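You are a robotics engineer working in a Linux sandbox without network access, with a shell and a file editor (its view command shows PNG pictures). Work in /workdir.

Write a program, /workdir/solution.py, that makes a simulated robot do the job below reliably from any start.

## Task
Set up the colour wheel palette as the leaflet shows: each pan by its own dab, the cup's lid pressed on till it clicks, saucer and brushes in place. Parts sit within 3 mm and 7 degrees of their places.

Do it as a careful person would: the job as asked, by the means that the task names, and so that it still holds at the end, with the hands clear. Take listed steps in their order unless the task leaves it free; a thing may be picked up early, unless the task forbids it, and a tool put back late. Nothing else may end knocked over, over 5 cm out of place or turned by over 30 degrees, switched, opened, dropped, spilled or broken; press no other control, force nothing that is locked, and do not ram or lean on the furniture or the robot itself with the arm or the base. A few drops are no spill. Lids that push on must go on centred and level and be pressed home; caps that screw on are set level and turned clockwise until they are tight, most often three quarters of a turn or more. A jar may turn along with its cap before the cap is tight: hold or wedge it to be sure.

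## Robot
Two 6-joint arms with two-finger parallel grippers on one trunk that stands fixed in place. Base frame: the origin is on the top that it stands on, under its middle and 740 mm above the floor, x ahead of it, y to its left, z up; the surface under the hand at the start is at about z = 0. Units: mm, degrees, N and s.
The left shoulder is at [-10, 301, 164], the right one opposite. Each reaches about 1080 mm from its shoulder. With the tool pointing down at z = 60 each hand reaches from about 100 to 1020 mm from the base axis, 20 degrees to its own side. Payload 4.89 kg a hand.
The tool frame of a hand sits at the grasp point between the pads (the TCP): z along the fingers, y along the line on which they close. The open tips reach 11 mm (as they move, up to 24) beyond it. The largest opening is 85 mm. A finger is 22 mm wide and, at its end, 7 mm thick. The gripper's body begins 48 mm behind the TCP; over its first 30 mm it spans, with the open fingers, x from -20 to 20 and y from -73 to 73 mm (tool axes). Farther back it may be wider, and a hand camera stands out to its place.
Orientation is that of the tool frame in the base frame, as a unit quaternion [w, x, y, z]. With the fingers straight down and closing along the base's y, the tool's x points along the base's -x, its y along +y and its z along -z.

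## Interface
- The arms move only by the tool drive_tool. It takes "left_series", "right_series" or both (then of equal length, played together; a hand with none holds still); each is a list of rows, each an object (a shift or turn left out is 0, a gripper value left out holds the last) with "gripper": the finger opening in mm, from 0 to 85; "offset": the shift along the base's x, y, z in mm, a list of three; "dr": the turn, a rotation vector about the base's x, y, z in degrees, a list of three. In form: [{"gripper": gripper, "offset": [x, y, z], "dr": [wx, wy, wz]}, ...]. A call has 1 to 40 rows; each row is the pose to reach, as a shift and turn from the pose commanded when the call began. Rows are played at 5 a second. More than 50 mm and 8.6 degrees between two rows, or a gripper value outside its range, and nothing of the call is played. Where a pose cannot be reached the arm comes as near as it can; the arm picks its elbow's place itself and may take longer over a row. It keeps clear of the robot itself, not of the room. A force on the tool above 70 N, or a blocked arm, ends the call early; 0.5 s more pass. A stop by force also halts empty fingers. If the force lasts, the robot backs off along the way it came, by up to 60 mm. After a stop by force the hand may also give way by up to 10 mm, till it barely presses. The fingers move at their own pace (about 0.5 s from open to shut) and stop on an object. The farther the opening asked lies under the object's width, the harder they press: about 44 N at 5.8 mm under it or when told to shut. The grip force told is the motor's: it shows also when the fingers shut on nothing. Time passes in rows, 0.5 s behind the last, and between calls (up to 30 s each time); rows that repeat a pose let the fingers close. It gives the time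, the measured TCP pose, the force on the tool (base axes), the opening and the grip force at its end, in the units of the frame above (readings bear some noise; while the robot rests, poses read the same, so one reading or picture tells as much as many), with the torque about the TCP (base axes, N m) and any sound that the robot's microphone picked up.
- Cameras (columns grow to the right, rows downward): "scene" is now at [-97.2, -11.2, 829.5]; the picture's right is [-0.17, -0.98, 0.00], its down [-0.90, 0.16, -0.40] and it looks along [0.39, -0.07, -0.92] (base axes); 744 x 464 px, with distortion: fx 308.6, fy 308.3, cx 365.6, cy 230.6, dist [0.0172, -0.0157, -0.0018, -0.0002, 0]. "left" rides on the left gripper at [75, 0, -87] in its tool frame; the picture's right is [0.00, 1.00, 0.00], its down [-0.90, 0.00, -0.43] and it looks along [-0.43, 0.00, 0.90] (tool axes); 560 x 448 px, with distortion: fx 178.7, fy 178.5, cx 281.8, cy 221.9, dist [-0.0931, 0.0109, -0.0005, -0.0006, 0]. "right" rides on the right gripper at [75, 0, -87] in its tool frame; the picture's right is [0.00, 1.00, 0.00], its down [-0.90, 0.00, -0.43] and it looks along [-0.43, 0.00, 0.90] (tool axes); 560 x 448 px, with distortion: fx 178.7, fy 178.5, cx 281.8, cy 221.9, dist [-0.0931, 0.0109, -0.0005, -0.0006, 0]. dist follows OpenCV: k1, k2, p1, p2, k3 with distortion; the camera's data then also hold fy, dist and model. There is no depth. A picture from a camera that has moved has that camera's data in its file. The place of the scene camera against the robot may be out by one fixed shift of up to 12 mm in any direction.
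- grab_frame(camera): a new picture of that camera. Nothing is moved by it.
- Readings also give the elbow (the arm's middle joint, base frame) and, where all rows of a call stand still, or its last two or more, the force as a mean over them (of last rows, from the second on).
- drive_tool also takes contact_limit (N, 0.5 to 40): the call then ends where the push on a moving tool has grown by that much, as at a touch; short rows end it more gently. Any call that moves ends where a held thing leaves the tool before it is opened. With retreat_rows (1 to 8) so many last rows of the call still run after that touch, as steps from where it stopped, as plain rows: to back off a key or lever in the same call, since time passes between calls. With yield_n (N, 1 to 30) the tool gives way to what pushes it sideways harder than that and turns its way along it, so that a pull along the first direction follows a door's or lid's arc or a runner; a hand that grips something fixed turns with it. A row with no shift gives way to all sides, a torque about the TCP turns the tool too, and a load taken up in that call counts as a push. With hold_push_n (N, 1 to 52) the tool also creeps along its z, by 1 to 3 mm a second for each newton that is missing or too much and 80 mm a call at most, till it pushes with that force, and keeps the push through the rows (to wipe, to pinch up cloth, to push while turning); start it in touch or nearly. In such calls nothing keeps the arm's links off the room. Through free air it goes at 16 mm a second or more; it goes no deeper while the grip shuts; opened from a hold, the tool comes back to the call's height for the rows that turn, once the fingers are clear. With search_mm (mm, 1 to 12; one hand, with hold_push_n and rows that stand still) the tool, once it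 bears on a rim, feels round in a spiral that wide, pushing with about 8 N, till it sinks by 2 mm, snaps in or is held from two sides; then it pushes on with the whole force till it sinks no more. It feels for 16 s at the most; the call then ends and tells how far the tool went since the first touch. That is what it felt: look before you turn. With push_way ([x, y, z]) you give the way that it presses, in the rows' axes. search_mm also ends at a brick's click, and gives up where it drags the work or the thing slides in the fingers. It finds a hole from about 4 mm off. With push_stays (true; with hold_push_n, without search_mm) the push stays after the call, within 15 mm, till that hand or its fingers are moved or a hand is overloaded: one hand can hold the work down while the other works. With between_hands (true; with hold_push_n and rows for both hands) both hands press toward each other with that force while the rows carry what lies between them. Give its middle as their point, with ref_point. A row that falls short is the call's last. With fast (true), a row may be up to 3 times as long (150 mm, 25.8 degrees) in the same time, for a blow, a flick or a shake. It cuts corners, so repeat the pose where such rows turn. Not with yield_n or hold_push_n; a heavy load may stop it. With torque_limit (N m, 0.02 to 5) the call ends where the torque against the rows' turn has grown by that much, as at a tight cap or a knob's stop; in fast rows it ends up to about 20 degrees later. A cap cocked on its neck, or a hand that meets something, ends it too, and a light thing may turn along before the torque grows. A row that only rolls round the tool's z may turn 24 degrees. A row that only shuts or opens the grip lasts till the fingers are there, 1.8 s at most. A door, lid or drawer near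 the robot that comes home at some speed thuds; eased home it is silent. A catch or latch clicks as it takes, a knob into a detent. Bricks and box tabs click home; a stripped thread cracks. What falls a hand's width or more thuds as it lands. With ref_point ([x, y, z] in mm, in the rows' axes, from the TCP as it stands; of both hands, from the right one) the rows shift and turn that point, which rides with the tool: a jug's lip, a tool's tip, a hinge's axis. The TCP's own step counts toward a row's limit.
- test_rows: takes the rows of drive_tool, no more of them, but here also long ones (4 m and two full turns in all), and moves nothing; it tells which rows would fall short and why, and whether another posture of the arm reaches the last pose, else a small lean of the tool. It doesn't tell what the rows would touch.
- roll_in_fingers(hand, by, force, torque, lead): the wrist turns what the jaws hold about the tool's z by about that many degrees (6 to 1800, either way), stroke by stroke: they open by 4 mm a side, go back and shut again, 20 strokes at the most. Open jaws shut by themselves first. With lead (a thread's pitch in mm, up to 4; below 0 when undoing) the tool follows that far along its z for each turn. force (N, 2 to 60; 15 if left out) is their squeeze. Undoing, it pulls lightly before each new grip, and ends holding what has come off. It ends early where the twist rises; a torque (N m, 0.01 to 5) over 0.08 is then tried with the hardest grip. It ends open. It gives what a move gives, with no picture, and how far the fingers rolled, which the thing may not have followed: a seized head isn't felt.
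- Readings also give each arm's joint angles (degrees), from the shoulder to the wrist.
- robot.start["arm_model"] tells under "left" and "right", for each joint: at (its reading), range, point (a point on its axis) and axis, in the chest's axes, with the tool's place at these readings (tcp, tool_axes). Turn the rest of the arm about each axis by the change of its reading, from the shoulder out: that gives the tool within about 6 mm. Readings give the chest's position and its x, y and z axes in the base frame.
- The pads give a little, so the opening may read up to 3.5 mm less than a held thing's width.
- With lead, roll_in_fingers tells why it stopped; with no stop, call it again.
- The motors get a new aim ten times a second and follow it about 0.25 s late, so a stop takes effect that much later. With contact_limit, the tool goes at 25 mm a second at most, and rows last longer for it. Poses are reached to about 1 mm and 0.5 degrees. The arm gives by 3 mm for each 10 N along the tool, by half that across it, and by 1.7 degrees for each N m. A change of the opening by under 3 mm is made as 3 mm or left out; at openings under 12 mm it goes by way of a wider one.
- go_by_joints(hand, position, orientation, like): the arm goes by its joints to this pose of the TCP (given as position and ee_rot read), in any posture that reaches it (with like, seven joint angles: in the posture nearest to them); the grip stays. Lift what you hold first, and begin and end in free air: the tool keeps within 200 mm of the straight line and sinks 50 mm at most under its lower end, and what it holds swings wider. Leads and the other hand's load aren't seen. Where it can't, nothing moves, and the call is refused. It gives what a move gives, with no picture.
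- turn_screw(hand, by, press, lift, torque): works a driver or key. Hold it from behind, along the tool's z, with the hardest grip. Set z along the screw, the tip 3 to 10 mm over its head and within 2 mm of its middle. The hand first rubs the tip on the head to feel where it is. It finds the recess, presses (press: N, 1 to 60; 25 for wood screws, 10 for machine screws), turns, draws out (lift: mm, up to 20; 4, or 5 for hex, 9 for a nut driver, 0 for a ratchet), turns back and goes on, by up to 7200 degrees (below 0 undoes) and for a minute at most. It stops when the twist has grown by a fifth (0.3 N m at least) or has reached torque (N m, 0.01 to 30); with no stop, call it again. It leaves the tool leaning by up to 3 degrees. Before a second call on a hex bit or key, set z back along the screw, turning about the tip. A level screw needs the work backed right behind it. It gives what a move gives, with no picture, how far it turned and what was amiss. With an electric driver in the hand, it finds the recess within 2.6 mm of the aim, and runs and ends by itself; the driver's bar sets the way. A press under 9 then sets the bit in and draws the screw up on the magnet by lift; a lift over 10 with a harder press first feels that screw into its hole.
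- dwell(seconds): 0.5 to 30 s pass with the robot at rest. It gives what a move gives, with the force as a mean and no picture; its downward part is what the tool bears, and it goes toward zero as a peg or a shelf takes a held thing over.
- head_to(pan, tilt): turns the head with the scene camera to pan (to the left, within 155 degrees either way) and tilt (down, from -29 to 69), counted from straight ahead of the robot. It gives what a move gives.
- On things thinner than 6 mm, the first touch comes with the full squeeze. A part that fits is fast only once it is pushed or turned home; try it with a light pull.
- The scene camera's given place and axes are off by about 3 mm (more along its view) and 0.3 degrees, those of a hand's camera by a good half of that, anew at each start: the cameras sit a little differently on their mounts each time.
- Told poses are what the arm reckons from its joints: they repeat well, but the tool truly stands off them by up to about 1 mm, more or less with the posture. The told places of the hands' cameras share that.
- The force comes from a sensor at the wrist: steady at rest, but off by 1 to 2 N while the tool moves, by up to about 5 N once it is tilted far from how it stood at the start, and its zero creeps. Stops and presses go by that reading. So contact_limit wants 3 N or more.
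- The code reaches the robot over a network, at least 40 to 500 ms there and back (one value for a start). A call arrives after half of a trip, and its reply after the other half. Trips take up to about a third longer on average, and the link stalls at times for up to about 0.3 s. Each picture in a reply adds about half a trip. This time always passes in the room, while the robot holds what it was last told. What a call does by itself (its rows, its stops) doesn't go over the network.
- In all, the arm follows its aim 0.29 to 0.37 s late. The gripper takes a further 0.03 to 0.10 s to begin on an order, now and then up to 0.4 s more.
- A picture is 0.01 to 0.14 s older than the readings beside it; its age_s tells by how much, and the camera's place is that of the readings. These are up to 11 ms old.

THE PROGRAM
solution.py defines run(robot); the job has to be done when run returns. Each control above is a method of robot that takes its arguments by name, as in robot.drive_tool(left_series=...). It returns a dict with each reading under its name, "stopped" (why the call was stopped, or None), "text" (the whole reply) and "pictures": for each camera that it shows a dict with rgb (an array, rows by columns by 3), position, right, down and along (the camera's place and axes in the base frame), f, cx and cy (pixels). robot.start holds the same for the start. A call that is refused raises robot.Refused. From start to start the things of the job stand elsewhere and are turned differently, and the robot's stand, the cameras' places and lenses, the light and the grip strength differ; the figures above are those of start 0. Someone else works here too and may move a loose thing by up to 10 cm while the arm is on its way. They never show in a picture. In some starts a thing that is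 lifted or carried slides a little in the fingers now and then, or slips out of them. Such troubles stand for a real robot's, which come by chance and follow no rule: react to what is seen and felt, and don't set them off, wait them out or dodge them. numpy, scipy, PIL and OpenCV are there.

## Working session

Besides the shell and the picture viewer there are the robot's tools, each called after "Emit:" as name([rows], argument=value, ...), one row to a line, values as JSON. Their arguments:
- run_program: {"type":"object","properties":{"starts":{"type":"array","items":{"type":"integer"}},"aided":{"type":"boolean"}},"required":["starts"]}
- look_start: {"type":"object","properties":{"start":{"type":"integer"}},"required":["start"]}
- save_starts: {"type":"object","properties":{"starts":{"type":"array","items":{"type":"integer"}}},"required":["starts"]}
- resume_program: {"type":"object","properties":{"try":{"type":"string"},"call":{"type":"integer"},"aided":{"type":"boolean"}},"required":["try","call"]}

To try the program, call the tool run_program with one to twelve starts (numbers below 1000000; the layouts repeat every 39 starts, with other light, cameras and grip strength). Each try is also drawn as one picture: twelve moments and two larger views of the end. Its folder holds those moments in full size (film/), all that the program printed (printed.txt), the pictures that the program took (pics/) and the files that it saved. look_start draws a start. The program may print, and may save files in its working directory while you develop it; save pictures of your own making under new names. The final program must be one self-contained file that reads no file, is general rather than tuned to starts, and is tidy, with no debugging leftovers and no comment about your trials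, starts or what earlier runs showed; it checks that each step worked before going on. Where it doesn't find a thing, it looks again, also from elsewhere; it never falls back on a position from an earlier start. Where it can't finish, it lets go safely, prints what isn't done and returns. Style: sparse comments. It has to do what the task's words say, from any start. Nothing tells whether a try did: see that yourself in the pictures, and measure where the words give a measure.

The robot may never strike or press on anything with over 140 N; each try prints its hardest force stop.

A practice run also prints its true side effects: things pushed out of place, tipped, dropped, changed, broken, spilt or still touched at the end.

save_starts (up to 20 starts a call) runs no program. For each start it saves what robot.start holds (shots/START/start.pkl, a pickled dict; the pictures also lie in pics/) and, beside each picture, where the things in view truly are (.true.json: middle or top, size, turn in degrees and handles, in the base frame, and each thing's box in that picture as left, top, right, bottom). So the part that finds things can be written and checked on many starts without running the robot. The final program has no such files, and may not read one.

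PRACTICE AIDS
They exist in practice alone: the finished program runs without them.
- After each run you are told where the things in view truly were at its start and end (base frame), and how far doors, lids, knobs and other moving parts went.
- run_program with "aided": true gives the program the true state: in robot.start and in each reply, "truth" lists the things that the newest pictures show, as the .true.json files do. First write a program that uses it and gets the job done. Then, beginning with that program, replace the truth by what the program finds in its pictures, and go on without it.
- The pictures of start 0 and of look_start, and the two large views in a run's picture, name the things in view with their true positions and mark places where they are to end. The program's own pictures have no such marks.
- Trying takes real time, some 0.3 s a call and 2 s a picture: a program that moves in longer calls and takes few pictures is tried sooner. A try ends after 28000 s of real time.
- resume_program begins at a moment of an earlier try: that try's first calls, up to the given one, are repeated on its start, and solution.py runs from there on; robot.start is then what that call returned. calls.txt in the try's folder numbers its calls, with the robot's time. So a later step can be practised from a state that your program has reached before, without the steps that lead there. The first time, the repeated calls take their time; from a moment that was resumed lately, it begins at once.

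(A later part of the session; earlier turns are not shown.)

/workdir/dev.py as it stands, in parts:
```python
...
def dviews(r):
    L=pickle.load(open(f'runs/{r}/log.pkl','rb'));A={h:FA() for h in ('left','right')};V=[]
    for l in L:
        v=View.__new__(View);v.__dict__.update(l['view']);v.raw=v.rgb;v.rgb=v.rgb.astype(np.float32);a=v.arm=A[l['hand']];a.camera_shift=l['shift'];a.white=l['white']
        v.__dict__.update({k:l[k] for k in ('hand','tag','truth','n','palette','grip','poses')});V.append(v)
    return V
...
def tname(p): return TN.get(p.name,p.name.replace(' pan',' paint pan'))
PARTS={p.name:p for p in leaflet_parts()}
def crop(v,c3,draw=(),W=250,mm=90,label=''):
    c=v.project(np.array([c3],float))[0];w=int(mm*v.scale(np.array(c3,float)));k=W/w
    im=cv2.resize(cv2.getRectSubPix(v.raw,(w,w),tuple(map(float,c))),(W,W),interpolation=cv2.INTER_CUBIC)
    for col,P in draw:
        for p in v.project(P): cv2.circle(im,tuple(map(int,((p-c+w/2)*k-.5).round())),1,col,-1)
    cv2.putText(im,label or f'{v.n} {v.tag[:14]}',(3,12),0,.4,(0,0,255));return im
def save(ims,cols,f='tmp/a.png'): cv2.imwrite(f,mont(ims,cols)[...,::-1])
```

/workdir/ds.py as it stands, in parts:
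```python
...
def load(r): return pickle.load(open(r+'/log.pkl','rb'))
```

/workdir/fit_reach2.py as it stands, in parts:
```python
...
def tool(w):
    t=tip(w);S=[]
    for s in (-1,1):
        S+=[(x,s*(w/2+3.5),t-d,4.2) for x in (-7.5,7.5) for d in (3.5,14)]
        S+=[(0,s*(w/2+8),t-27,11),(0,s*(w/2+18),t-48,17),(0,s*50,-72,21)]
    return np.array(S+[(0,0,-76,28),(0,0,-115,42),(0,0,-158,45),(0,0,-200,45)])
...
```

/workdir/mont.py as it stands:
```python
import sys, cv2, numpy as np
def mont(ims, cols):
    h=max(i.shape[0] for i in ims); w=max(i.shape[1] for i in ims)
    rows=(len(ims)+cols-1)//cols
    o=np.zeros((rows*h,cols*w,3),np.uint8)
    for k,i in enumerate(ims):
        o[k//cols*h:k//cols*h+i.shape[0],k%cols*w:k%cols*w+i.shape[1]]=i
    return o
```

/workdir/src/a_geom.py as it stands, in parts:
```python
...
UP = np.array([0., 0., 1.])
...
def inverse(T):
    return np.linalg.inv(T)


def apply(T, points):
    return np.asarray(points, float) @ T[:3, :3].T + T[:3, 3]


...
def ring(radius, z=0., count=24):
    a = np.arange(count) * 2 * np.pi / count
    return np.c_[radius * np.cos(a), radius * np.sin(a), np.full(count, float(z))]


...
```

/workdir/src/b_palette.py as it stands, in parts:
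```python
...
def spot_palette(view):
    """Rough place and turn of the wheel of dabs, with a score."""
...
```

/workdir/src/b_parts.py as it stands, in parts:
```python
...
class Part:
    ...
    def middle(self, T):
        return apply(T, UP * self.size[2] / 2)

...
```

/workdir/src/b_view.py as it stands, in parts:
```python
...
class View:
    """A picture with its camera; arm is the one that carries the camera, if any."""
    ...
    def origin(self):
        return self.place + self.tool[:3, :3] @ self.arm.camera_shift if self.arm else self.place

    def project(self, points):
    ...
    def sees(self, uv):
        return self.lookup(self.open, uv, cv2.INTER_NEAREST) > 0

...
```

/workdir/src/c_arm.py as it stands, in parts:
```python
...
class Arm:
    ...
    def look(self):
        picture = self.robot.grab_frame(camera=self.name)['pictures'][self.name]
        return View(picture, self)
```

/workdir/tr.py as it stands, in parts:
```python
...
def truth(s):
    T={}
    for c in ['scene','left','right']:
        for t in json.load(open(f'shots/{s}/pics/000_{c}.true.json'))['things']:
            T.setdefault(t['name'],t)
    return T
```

```bash
cd /workdir; cat runs/016_start13/log.txt | cut -c1-260; cat runs/016_start13/calls.txt; python3 - <<'EOF'
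import pickle,numpy as np,cv2
from mont import mont
import glob
for s in range(39):
    d=pickle.load(open(f'shots/{s}/start.pkl','rb'));print(s,d['left_position'],d['right_position'],end=' | ' if s%2==0 else '\n')
ims=[cv2.resize(cv2.imread(f),(600,375)) for f in [glob.glob('runs/016_start13/film/00*')[0],glob.glob('runs/016_start13/film/11*')[0]]]
cv2.imwrite('tmp/a.png',np.hstack(ims))
EOF
```

```text
   4.1    #4 {} z 268.6 F [0.0, 0.7, 4.1] o 86.3  row 11 : the force on the tool passed its limit at 82 N (the readings are from after the stop) []
   7.6 !! overlook  stopped on the way: stopped in row 11 (left hand): the force on the tool passed its limit at 82 N (the readings are from after the stop); the commanded pose is now the measured one
   7.6 END 4 0.424940708
1 0.3 s test_rows
2 4.1 s drive_tool
3 4.5 s test_rows
4 7.6 s drive_tool
0 [474.9, 19.7, 287.2] [464.3, -465.4, 274.7] | 1 [473.2, -38.7, 299.3] [531.5, -562.1, 333.2]
2 [384.3, -56.1, 312.3] [351.7, -886.7, 334.6] | 3 [474.8, -11.6, 300.8] [469.1, -552.2, 243.3]
4 [474.5, -21.7, 268.4] [301.5, -774.8, 297.6] | 5 [474.7, 15.6, 272.2] [504.0, -530.1, 267.1]
6 [474.8, 19.7, 297.9] [501.8, -468.9, 255.4] | 7 [474.6, -15.0, 295.2] [455.8, -456.5, 278.7]
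8 [472.3, -46.8, 275.8] [376.2, -460.9, 345.6] | 9 [473.7, -31.4, 263.7] [421.6, -475.2, 301.6]
10 [558.7, 47.6, 252.8] [388.9, -461.0, 276.8] | 11 [474.8, -10.5, 255.4] [168.0, -808.0, 345.5]
12 [388.1, -8.7, 343.5] [158.0, -799.0, 304.1] | 13 [643.9, 67.9, 249.4] [513.8, -539.9, 271.8]
14 [474.5, -21.0, 272.5] [344.5, -733.3, 278.2] | 15 [472.0, -50.6, 256.5] [206.3, -929.8, 302.8]
16 [560.1, -31.3, 319.5] [163.5, -803.7, 276.9] | 17 [561.0, 16.9, 302.5] [563.5, -504.2, 281.5]
18 [560.8, 21.3, 345.2] [555.6, -448.7, 297.6] | 19 [473.7, -27.4, 257.6] [317.5, -785.1, 320.6]
20 [556.4, 70.5, 326.7] [479.3, -377.3, 253.8] | 21 [561.0, -11.9, 302.1] [158.5, -798.5, 245.3]
22 [384.2, -57.8, 332.9] [316.2, -789.2, 284.9] | 23 [557.6, 60.3, 268.9] [525.4, -495.4, 251.5]
24 [552.8, 99.2, 304.9] [538.9, -427.0, 349.7] | 25 [560.6, 17.3, 302.8] [539.1, -476.9, 275.3]
26 [474.4, 2.8, 271.4] [589.6, -500.6, 288.0] | 27 [474.4, 18.8, 296.3] [576.7, -540.6, 324.0]
28 [559.2, -45.5, 305.3] [543.9, -527.9, 306.2] | 29 [474.6, -19.3, 280.8] [514.6, -575.8, 322.1]
30 [557.7, -63.9, 313.1] [357.9, -475.1, 339.3] | 31 [558.5, 53.1, 264.1] [546.7, -439.4, 250.8]
32 [385.1, -51.4, 326.8] [306.7, -778.9, 256.4] | 33 [474.6, -2.7, 299.7] [401.4, -471.1, 273.2]
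34 [388.9, -13.8, 335.9] [556.6, -491.4, 307.4] | 35 [560.3, 31.1, 241.4] [343.5, -753.7, 343.5]
36 [474.8, 3.9, 268.7] [515.9, -604.0, 342.0] | 37 [560.6, 12.1, 330.0] [431.4, -419.9, 272.5]
38 [560.7, 25.5, 348.2] [471.6, -391.1, 306.5] | 
```

View /workdir/runs/016_start13/film.png

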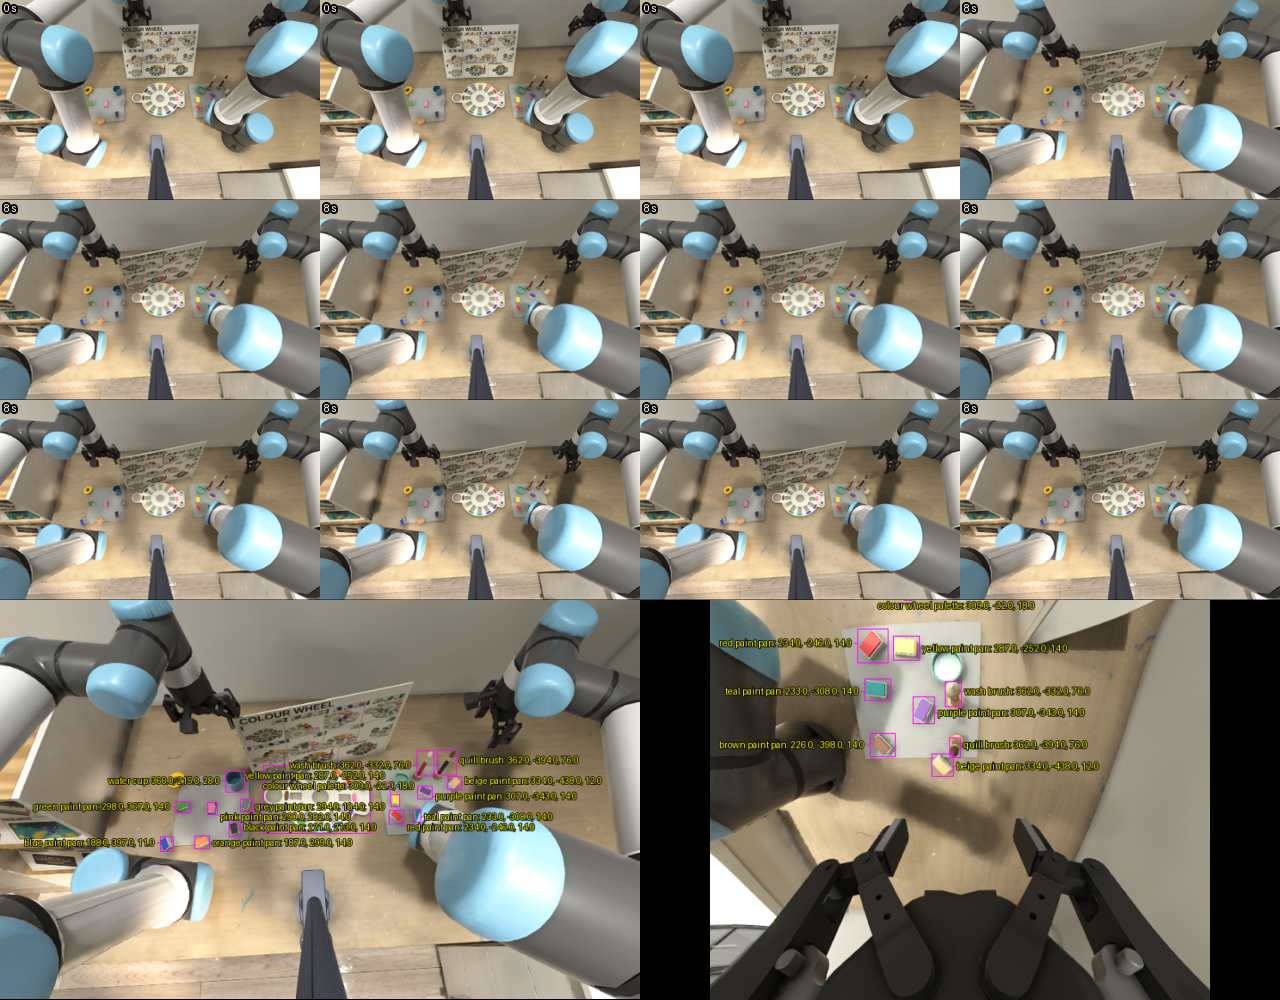

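```bash
cd /workdir && cat > t2.py <<'EOF'
from dev import *
import json
ims=[]
for s in (13,0,2,10,12,15,19,24,28,32,35,37):
    d=pickle.load(open(f'shots/{s}/start.pkl','rb'));p=d['pictures']['scene'];v=View(p);im=p['rgb'].copy()
    sc,x=spot_palette(v);my=x[1]
    P=np.array([(440,my-235,0),(440+.55*270,my-235,270),(440+.55*270,my+235,270),(440,my+235,0)])
    cv2.polylines(im,[v.project(P).round().astype(np.int32)],True,(255,0,0),1)
    c=v.project(P.mean(0)[None])[0];im=cv2.getRectSubPix(im,(300,210),(float(c[0]),float(max(c[1],105))));cv2.putText(im,str(s),(3,14),0,.5,(255,0,0));ims.append(im)
save(ims,4)
EOF
python3 t2.py
```

```text
(no output)
```

View /workdir/tmp/a.png

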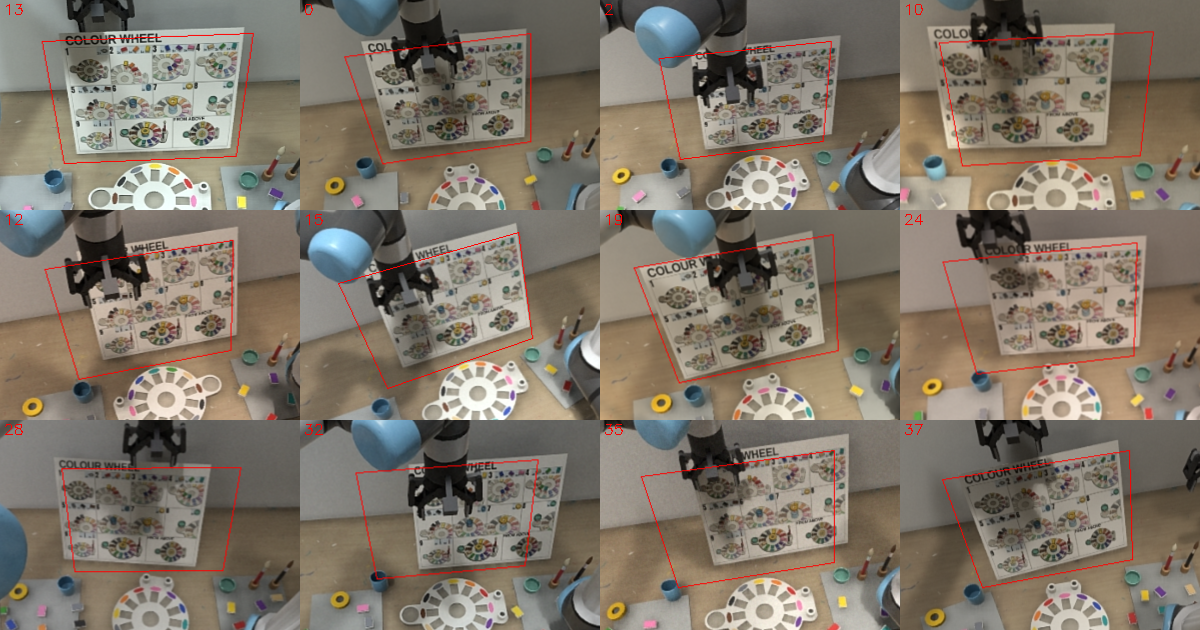

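```bash
cd /workdir && cat > t2.py <<'EOF'
from dev import *
ims=[]
for r in ('015_start0','015_start6','015_start19','015_start8'):
    V=dviews(r);my=V[-1].palette[1,3]
    def good(v):
        P=np.array([(588,my+s,z) for s in (-200,200) for z in (270,)]+[(450,my,0)],float)
        loc=(P-v.origin)@v.axes.T
        return (v.sees(v.project(P))&(loc[:,2]>50)).sum()*1000+abs(v.origin[1]-my)
    for v in sorted(V,key=lambda v:-good(v))[:1]:
        im=v.raw.copy()
        for y in (-320,-235,0,235,320):
            P=np.array([(440+.55*z,my+y,z) for z in np.linspace(0,270,10)]);cv2.polylines(im,[v.project(P).round().astype(np.int32)],False,(255,0,0),1)
        for z in (0,270):
            P=np.array([(440+.55*z,my+y,z) for y in np.linspace(-320,320,20)]);cv2.polylines(im,[v.project(P).round().astype(np.int32)],False,(255,0,0),1)
        print(v.origin);ims.append(im)
save(ims,2)
EOF
python3 t2.py
```

```text
[ 411.36 -447.09  270.19]
[ 403.26 -454.76  272.42]
[ 351.88 -495.11  296.96]
[ 389.83 -554.02  298.25]
```

View /workdir/tmp/a.png

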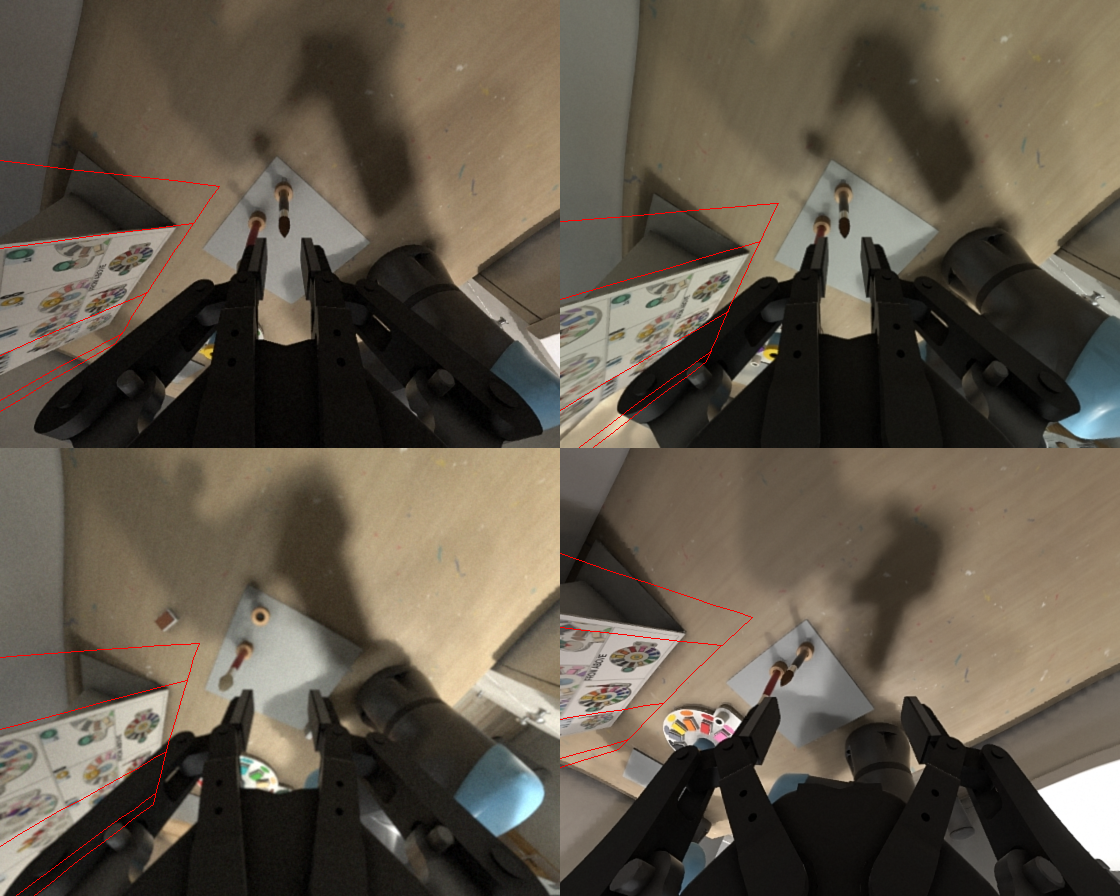

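```bash
cd /workdir && grep -B4 "fingers met" runs/016_start2/log.txt | cut -c1-170; grep -B3 "!! " runs/015_start8/log.txt | cut -c1-170;  grep -B3 "!! pick blue" runs/015_start{19,29}/log.txt -h | cut -c1-170
```

```text
 413.7   obs [316.8 100.   13.3] t0 err [-0.2  1.  -0.7] y0 truetilt 0 b [64. 70. 74.] c 1.27
 418.1 reach #301 grey pan left [316.8 100.   35.6 122.4  -0.   -0. ] slant 0 22.0 True
 418.1   obs [316.5 100.   13.7] t0 err [-0.5  1.  -0.3] y-0 truetilt 0 b [73. 75.] c 1.05
 419.9    #304 {'contact_limit': 6} z 41.1 F [-0.1, 0.1, -0.5] o 34.1  row 4 :  []
 421.8 !! pick grey pan the fingers met something
--
 448.6   obs [ 218.6 -507.1   15.9] t0 err [0.6 0.9 1.9] y-0 truetilt 0 b [89. 82. 92.] c 1.16
 461.7 reach #330 brown pan right [ 221.  -509.9   39.8 -230.4   12.3   10.2] slant 16 22.0 True
 461.7   obs [ 218.5 -507.4   14.1] t3 err [0.5 0.6 0.1] y-0 truetilt 0 b [89. 82.] c 1.18
 464.8    #334 {'contact_limit': 6} z 43.1 F [0.2, 0.1, -0.2] o 34.1  row 4 :  []
 466.6 !! pick brown pan the fingers met something
  70.4 reach #41 red pan right [ 219.5 -308.1   37.3 -108.4  -15.2    5. ] slant 16 34.0 True
  70.4   obs [ 218.5 -311.2   13.9] t0 err [ 1.5 -0.2 -0.1] y1 truetilt 0 b [89. 87.] c 1.08
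  73.4    #45 {'contact_limit': 6} z 37.1 F [-0.2, -0.3, 1.0] o 46.0 None []
  78.1 !! pick red pan the grip missed
--
 713.9   home [-0.1  0.3  1.4]
 715.4    #460 {'contact_limit': 15} z 68.3 F [0.7, 0.2, 0.6] o 54.8 None []
 717.4   SEATED saucer [ 0.3 -0.1  0.1] 0 0.73 1.0 [304.   53.8  18. ] t0 err [-38.  384.8   3. ] y0 truetilt 0
 723.1 !! observe quill brush it is not where it was
 281.9 reach #223 blue pan left [210.2 270.6  37.7 -54.9   9.1   1. ] slant 16 34.0 True
 281.9   obs [211.4 271.1  14.2] t11 err [ 0.4 -1.9  0.2] y1 truetilt 0 b [86. 83. 83.] c 1.15
 284.1    #227 {'contact_limit': 6} z 43.6 F [0.6, -0.8, 0.6] o 46.0 None []
 285.5 !! pick blue pan the fingers met something
--
 192.8 reach #121 blue pan left [235.3 401.4  41.2 -16.5  -7.8  30. ] slant 37 22.0 False
 192.8   obs [230.  393.8  12. ] t27 err [1.  0.8 0. ] y0 truetilt 26 b [90. 91.] c 1.15
 194.4    #124 {'contact_limit': 6} z 42.1 F [1.9, -0.8, -0.9] o 42.0 None []
 198.9 !! pick blue pan the grip missed
```

```bash
cd /workdir && cat > t2.py <<'EOF'
from dev import *
ims=[]
for r in ('016_start2','016_start5','016_start11'):
    V=dviews(r);TR=V[-1].truth
    for p in PARTS.values():
        u=TR.get(tname(p))
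        if not u or u['tilt']<25: continue
        W=[v for v in V if v.tag in('look_across '+p.name,'confirm_look '+p.name)][-2:]
        W=[v for v in W if v.n>V[-1].n-150]
        print(r,p.name,u['centre'],u['tilt'],u['yaw'],[v.n for v in W])
        for v in W: ims.append(crop(v,u['centre'],W=200,mm=190 if isinstance(p,Brush) else 100,label=f"{r[9:]} {p.name[:6]} {u['tilt']}"))
save(ims,6)
EOF
python3 t2.py
```

```text
016_start2 beige pan [383.0, -563.0, 11.0] 90 -30.0 [376, 380]
016_start2 quill brush [285.0, -566.0, 9.0] 94 -28.0 [383, 386]
016_start2 wash brush [311.0, -430.0, 13.0] 89 -117.0 [389, 392]
016_start5 red pan [354.0, -63.0, 26.0] 90 -165.0 [419, 423]
016_start5 cup [205.0, 562.0, 24.0] 90 -93.0 []
016_start5 saucer [222.0, -107.0, 19.0] 30 -38.0 [407, 410]
016_start5 quill brush [281.0, -530.0, 6.0] 90 -4.0 [388, 392]
016_start5 wash brush [411.0, -368.0, 11.0] 93 133.0 [395, 398]
016_start11 yellow pan [426.0, -353.0, 11.0] 90 -9.0 [415, 418]
016_start11 blue pan [513.0, 62.0, 8.0] 180 0.0 [436]
016_start11 purple pan [406.0, -310.0, 12.0] 153 -42.0 [421, 424]
016_start11 brown pan [329.0, -207.0, 23.0] 180 81.0 [349, 430]
016_start11 quill brush [320.0, -294.0, 29.0] 75 -123.0 [427]
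016_start11 wash brush [147.0, -866.0, 7.0] 89 -149.0 [408, 412]
```

View /workdir/tmp/a.png

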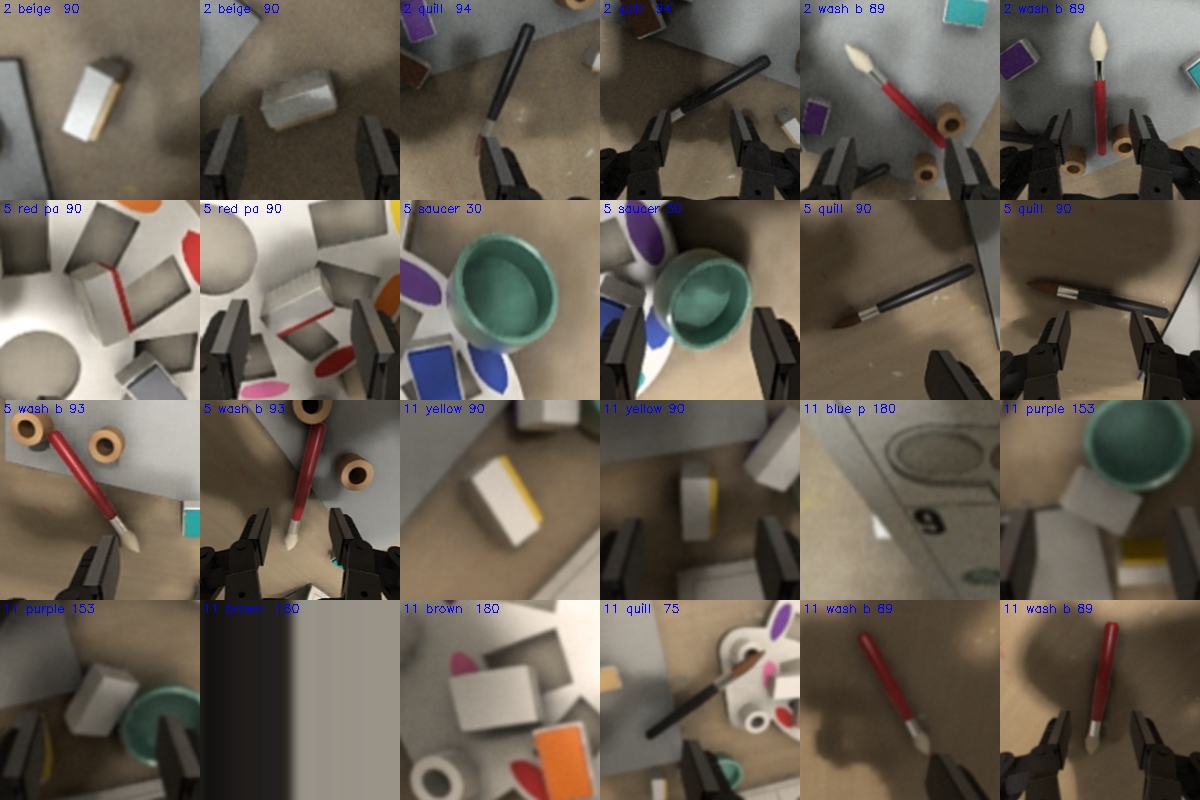

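```bash
cd /workdir && grep -A4 "!! pick red" runs/015_start8/log.txt | cut -c1-150; grep -A5 "!! pick blue" runs/015_start29/log.txt | cut -c1-150; grep -A4 "!! observe quill" runs/015_start8/log.txt | cut -c1-150; cat > t2.py <<'EOF'
from dev import *
ims=[]
V=dviews('016_start2')
for v in V:
    if v.tag in('pick grey pan','pick brown pan'): ims.append(cv2.resize(v.raw,(400,320)))
V=dviews('015_start8')
W=[v for v in V if v.tag=='look_across quill brush'][0];ims.append(cv2.resize(W.raw,(400,320)));p=PARTS['quill brush'];print(W.truth['quill brush'],W.poses['quill brush'][:3,3])
save(ims,3)
EOF
python3 t2.py
```

```text
  78.1 !! pick red pan the grip missed
  78.1    #48 {'contact_limit': 15} z 75.8 F [0.0, -0.1, 0.4] o 46.0 None []
  89.5 survey [302.4 -82.7 -89.9] [array([-0. , -0.1,  2.3]), array([-0. ,  2. , -0.7])] lost []
  95.0   obs [ 204.8 -338.7   13.7] t0 err [ 0.8 -0.7 -0.3] y0 truetilt 0 b [82. 91. 93.] c 1.1
 100.0 reach #61 red pan right [ 207.  -333.9   36.9 -115.7  -22.5   10.8] slant 25 34.0 True
 198.9 !! pick blue pan the grip missed
 198.9    #127 {'contact_limit': 15} z 75.9 F [1.3, -0.4, -1.7] o 34.5 None []
 207.8 survey [299.6 -39.6 -95.4] [array([ 0.8,  0.2, -0.8]), array([-2.4,  1.2, -0.9])] lost []
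 213.1   obs [229.8 395.   10.8] t27 err [ 0.8  2.  -0.2] y-0 truetilt 25 b [92. 90. 94.] c 1.12
 218.9 reach #140 blue pan left [234.2 401.5  39.7 -18.3  -6.4  24.7] slant 32 22.0 False
 218.9   obs [229.7 393.6  11.9] t26 err [0.7 0.6 0.9] y-0 truetilt 25 b [91. 90.] c 1.16
 723.1 !! observe quill brush it is not where it was
 732.5 survey [302.3 -83.6 -90.3] [array([-0. , -0.1,  2.3]), array([-0. ,  2. , -0.7])] lost []
 738.7   obs [ 347.1 -447.8   76.5] t0 err [1.1 0.2 0.5] y0 truetilt 4 b [63. nan 71.] c 0.85
 742.9 reach #477 quill brush right [ 347.3 -447.9  104.5 -195.4    0.1    0.5] slant 0 12.0 True
 742.9   obs [ 347.2 -448.2   76.4] t0 err [ 1.2 -0.2  0.4] y0 truetilt 4 b [71. 69.] c 0.88
{'name': 'quill brush', 'centre': [346.0, -448.0, 76.0], 'size': [12.0, 12.0, 140.0], 'yaw': -92.0, 'tilt': 4, 'foot_top_z': [6.0, 147.0]} [ 343.37 -444.68    6.05]
```

View /workdir/tmp/a.png

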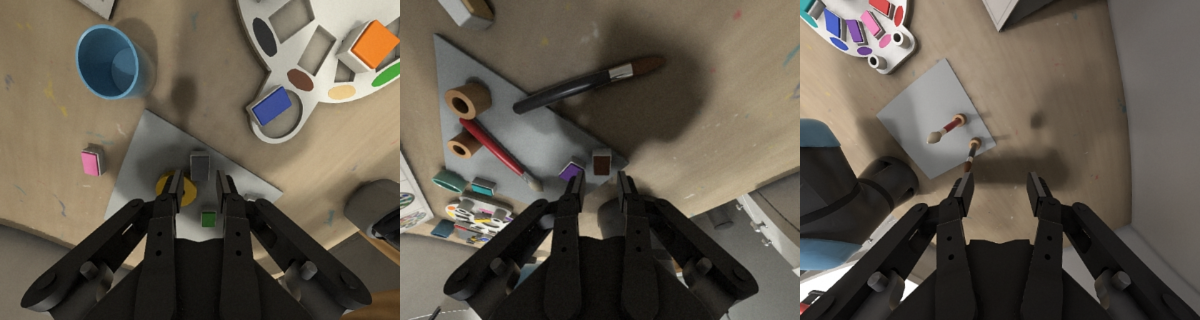

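```bash
cd /workdir && cat > t2.py <<'EOF'
from dev import *
ims=[]
for r in ('015_start0','015_start8','015_start29'):
    V=dviews(r)
    for n in ('quill brush','wash brush'):
        v=[v for v in V if v.tag=='insert '+n][0];T=v.tool@inverse(v.grip);p=PARTS[n]
        P=apply(T,np.vstack([ring(6,z,12) for z in (0,92)]))
        ims.append(crop(v,apply(T,50*UP),[((0,255,0),P)],W=330,mm=130))
        u=v.truth[n];print(n,p.middle(T)-u['centre'],u['tilt'])
save(ims,3)
EOF
python3 t2.py
```

```text
quill brush [-1.05  0.34 -0.23] 1
wash brush [-0.15  0.81  0.52] 0
quill brush [ 0.54  0.41 -0.2 ] 4
wash brush [-0.23  0.36 -0.61] 1
quill brush [ 0.22  0.58 -0.44] 0
wash brush [-0.14 -0.89  0.51] 1
```

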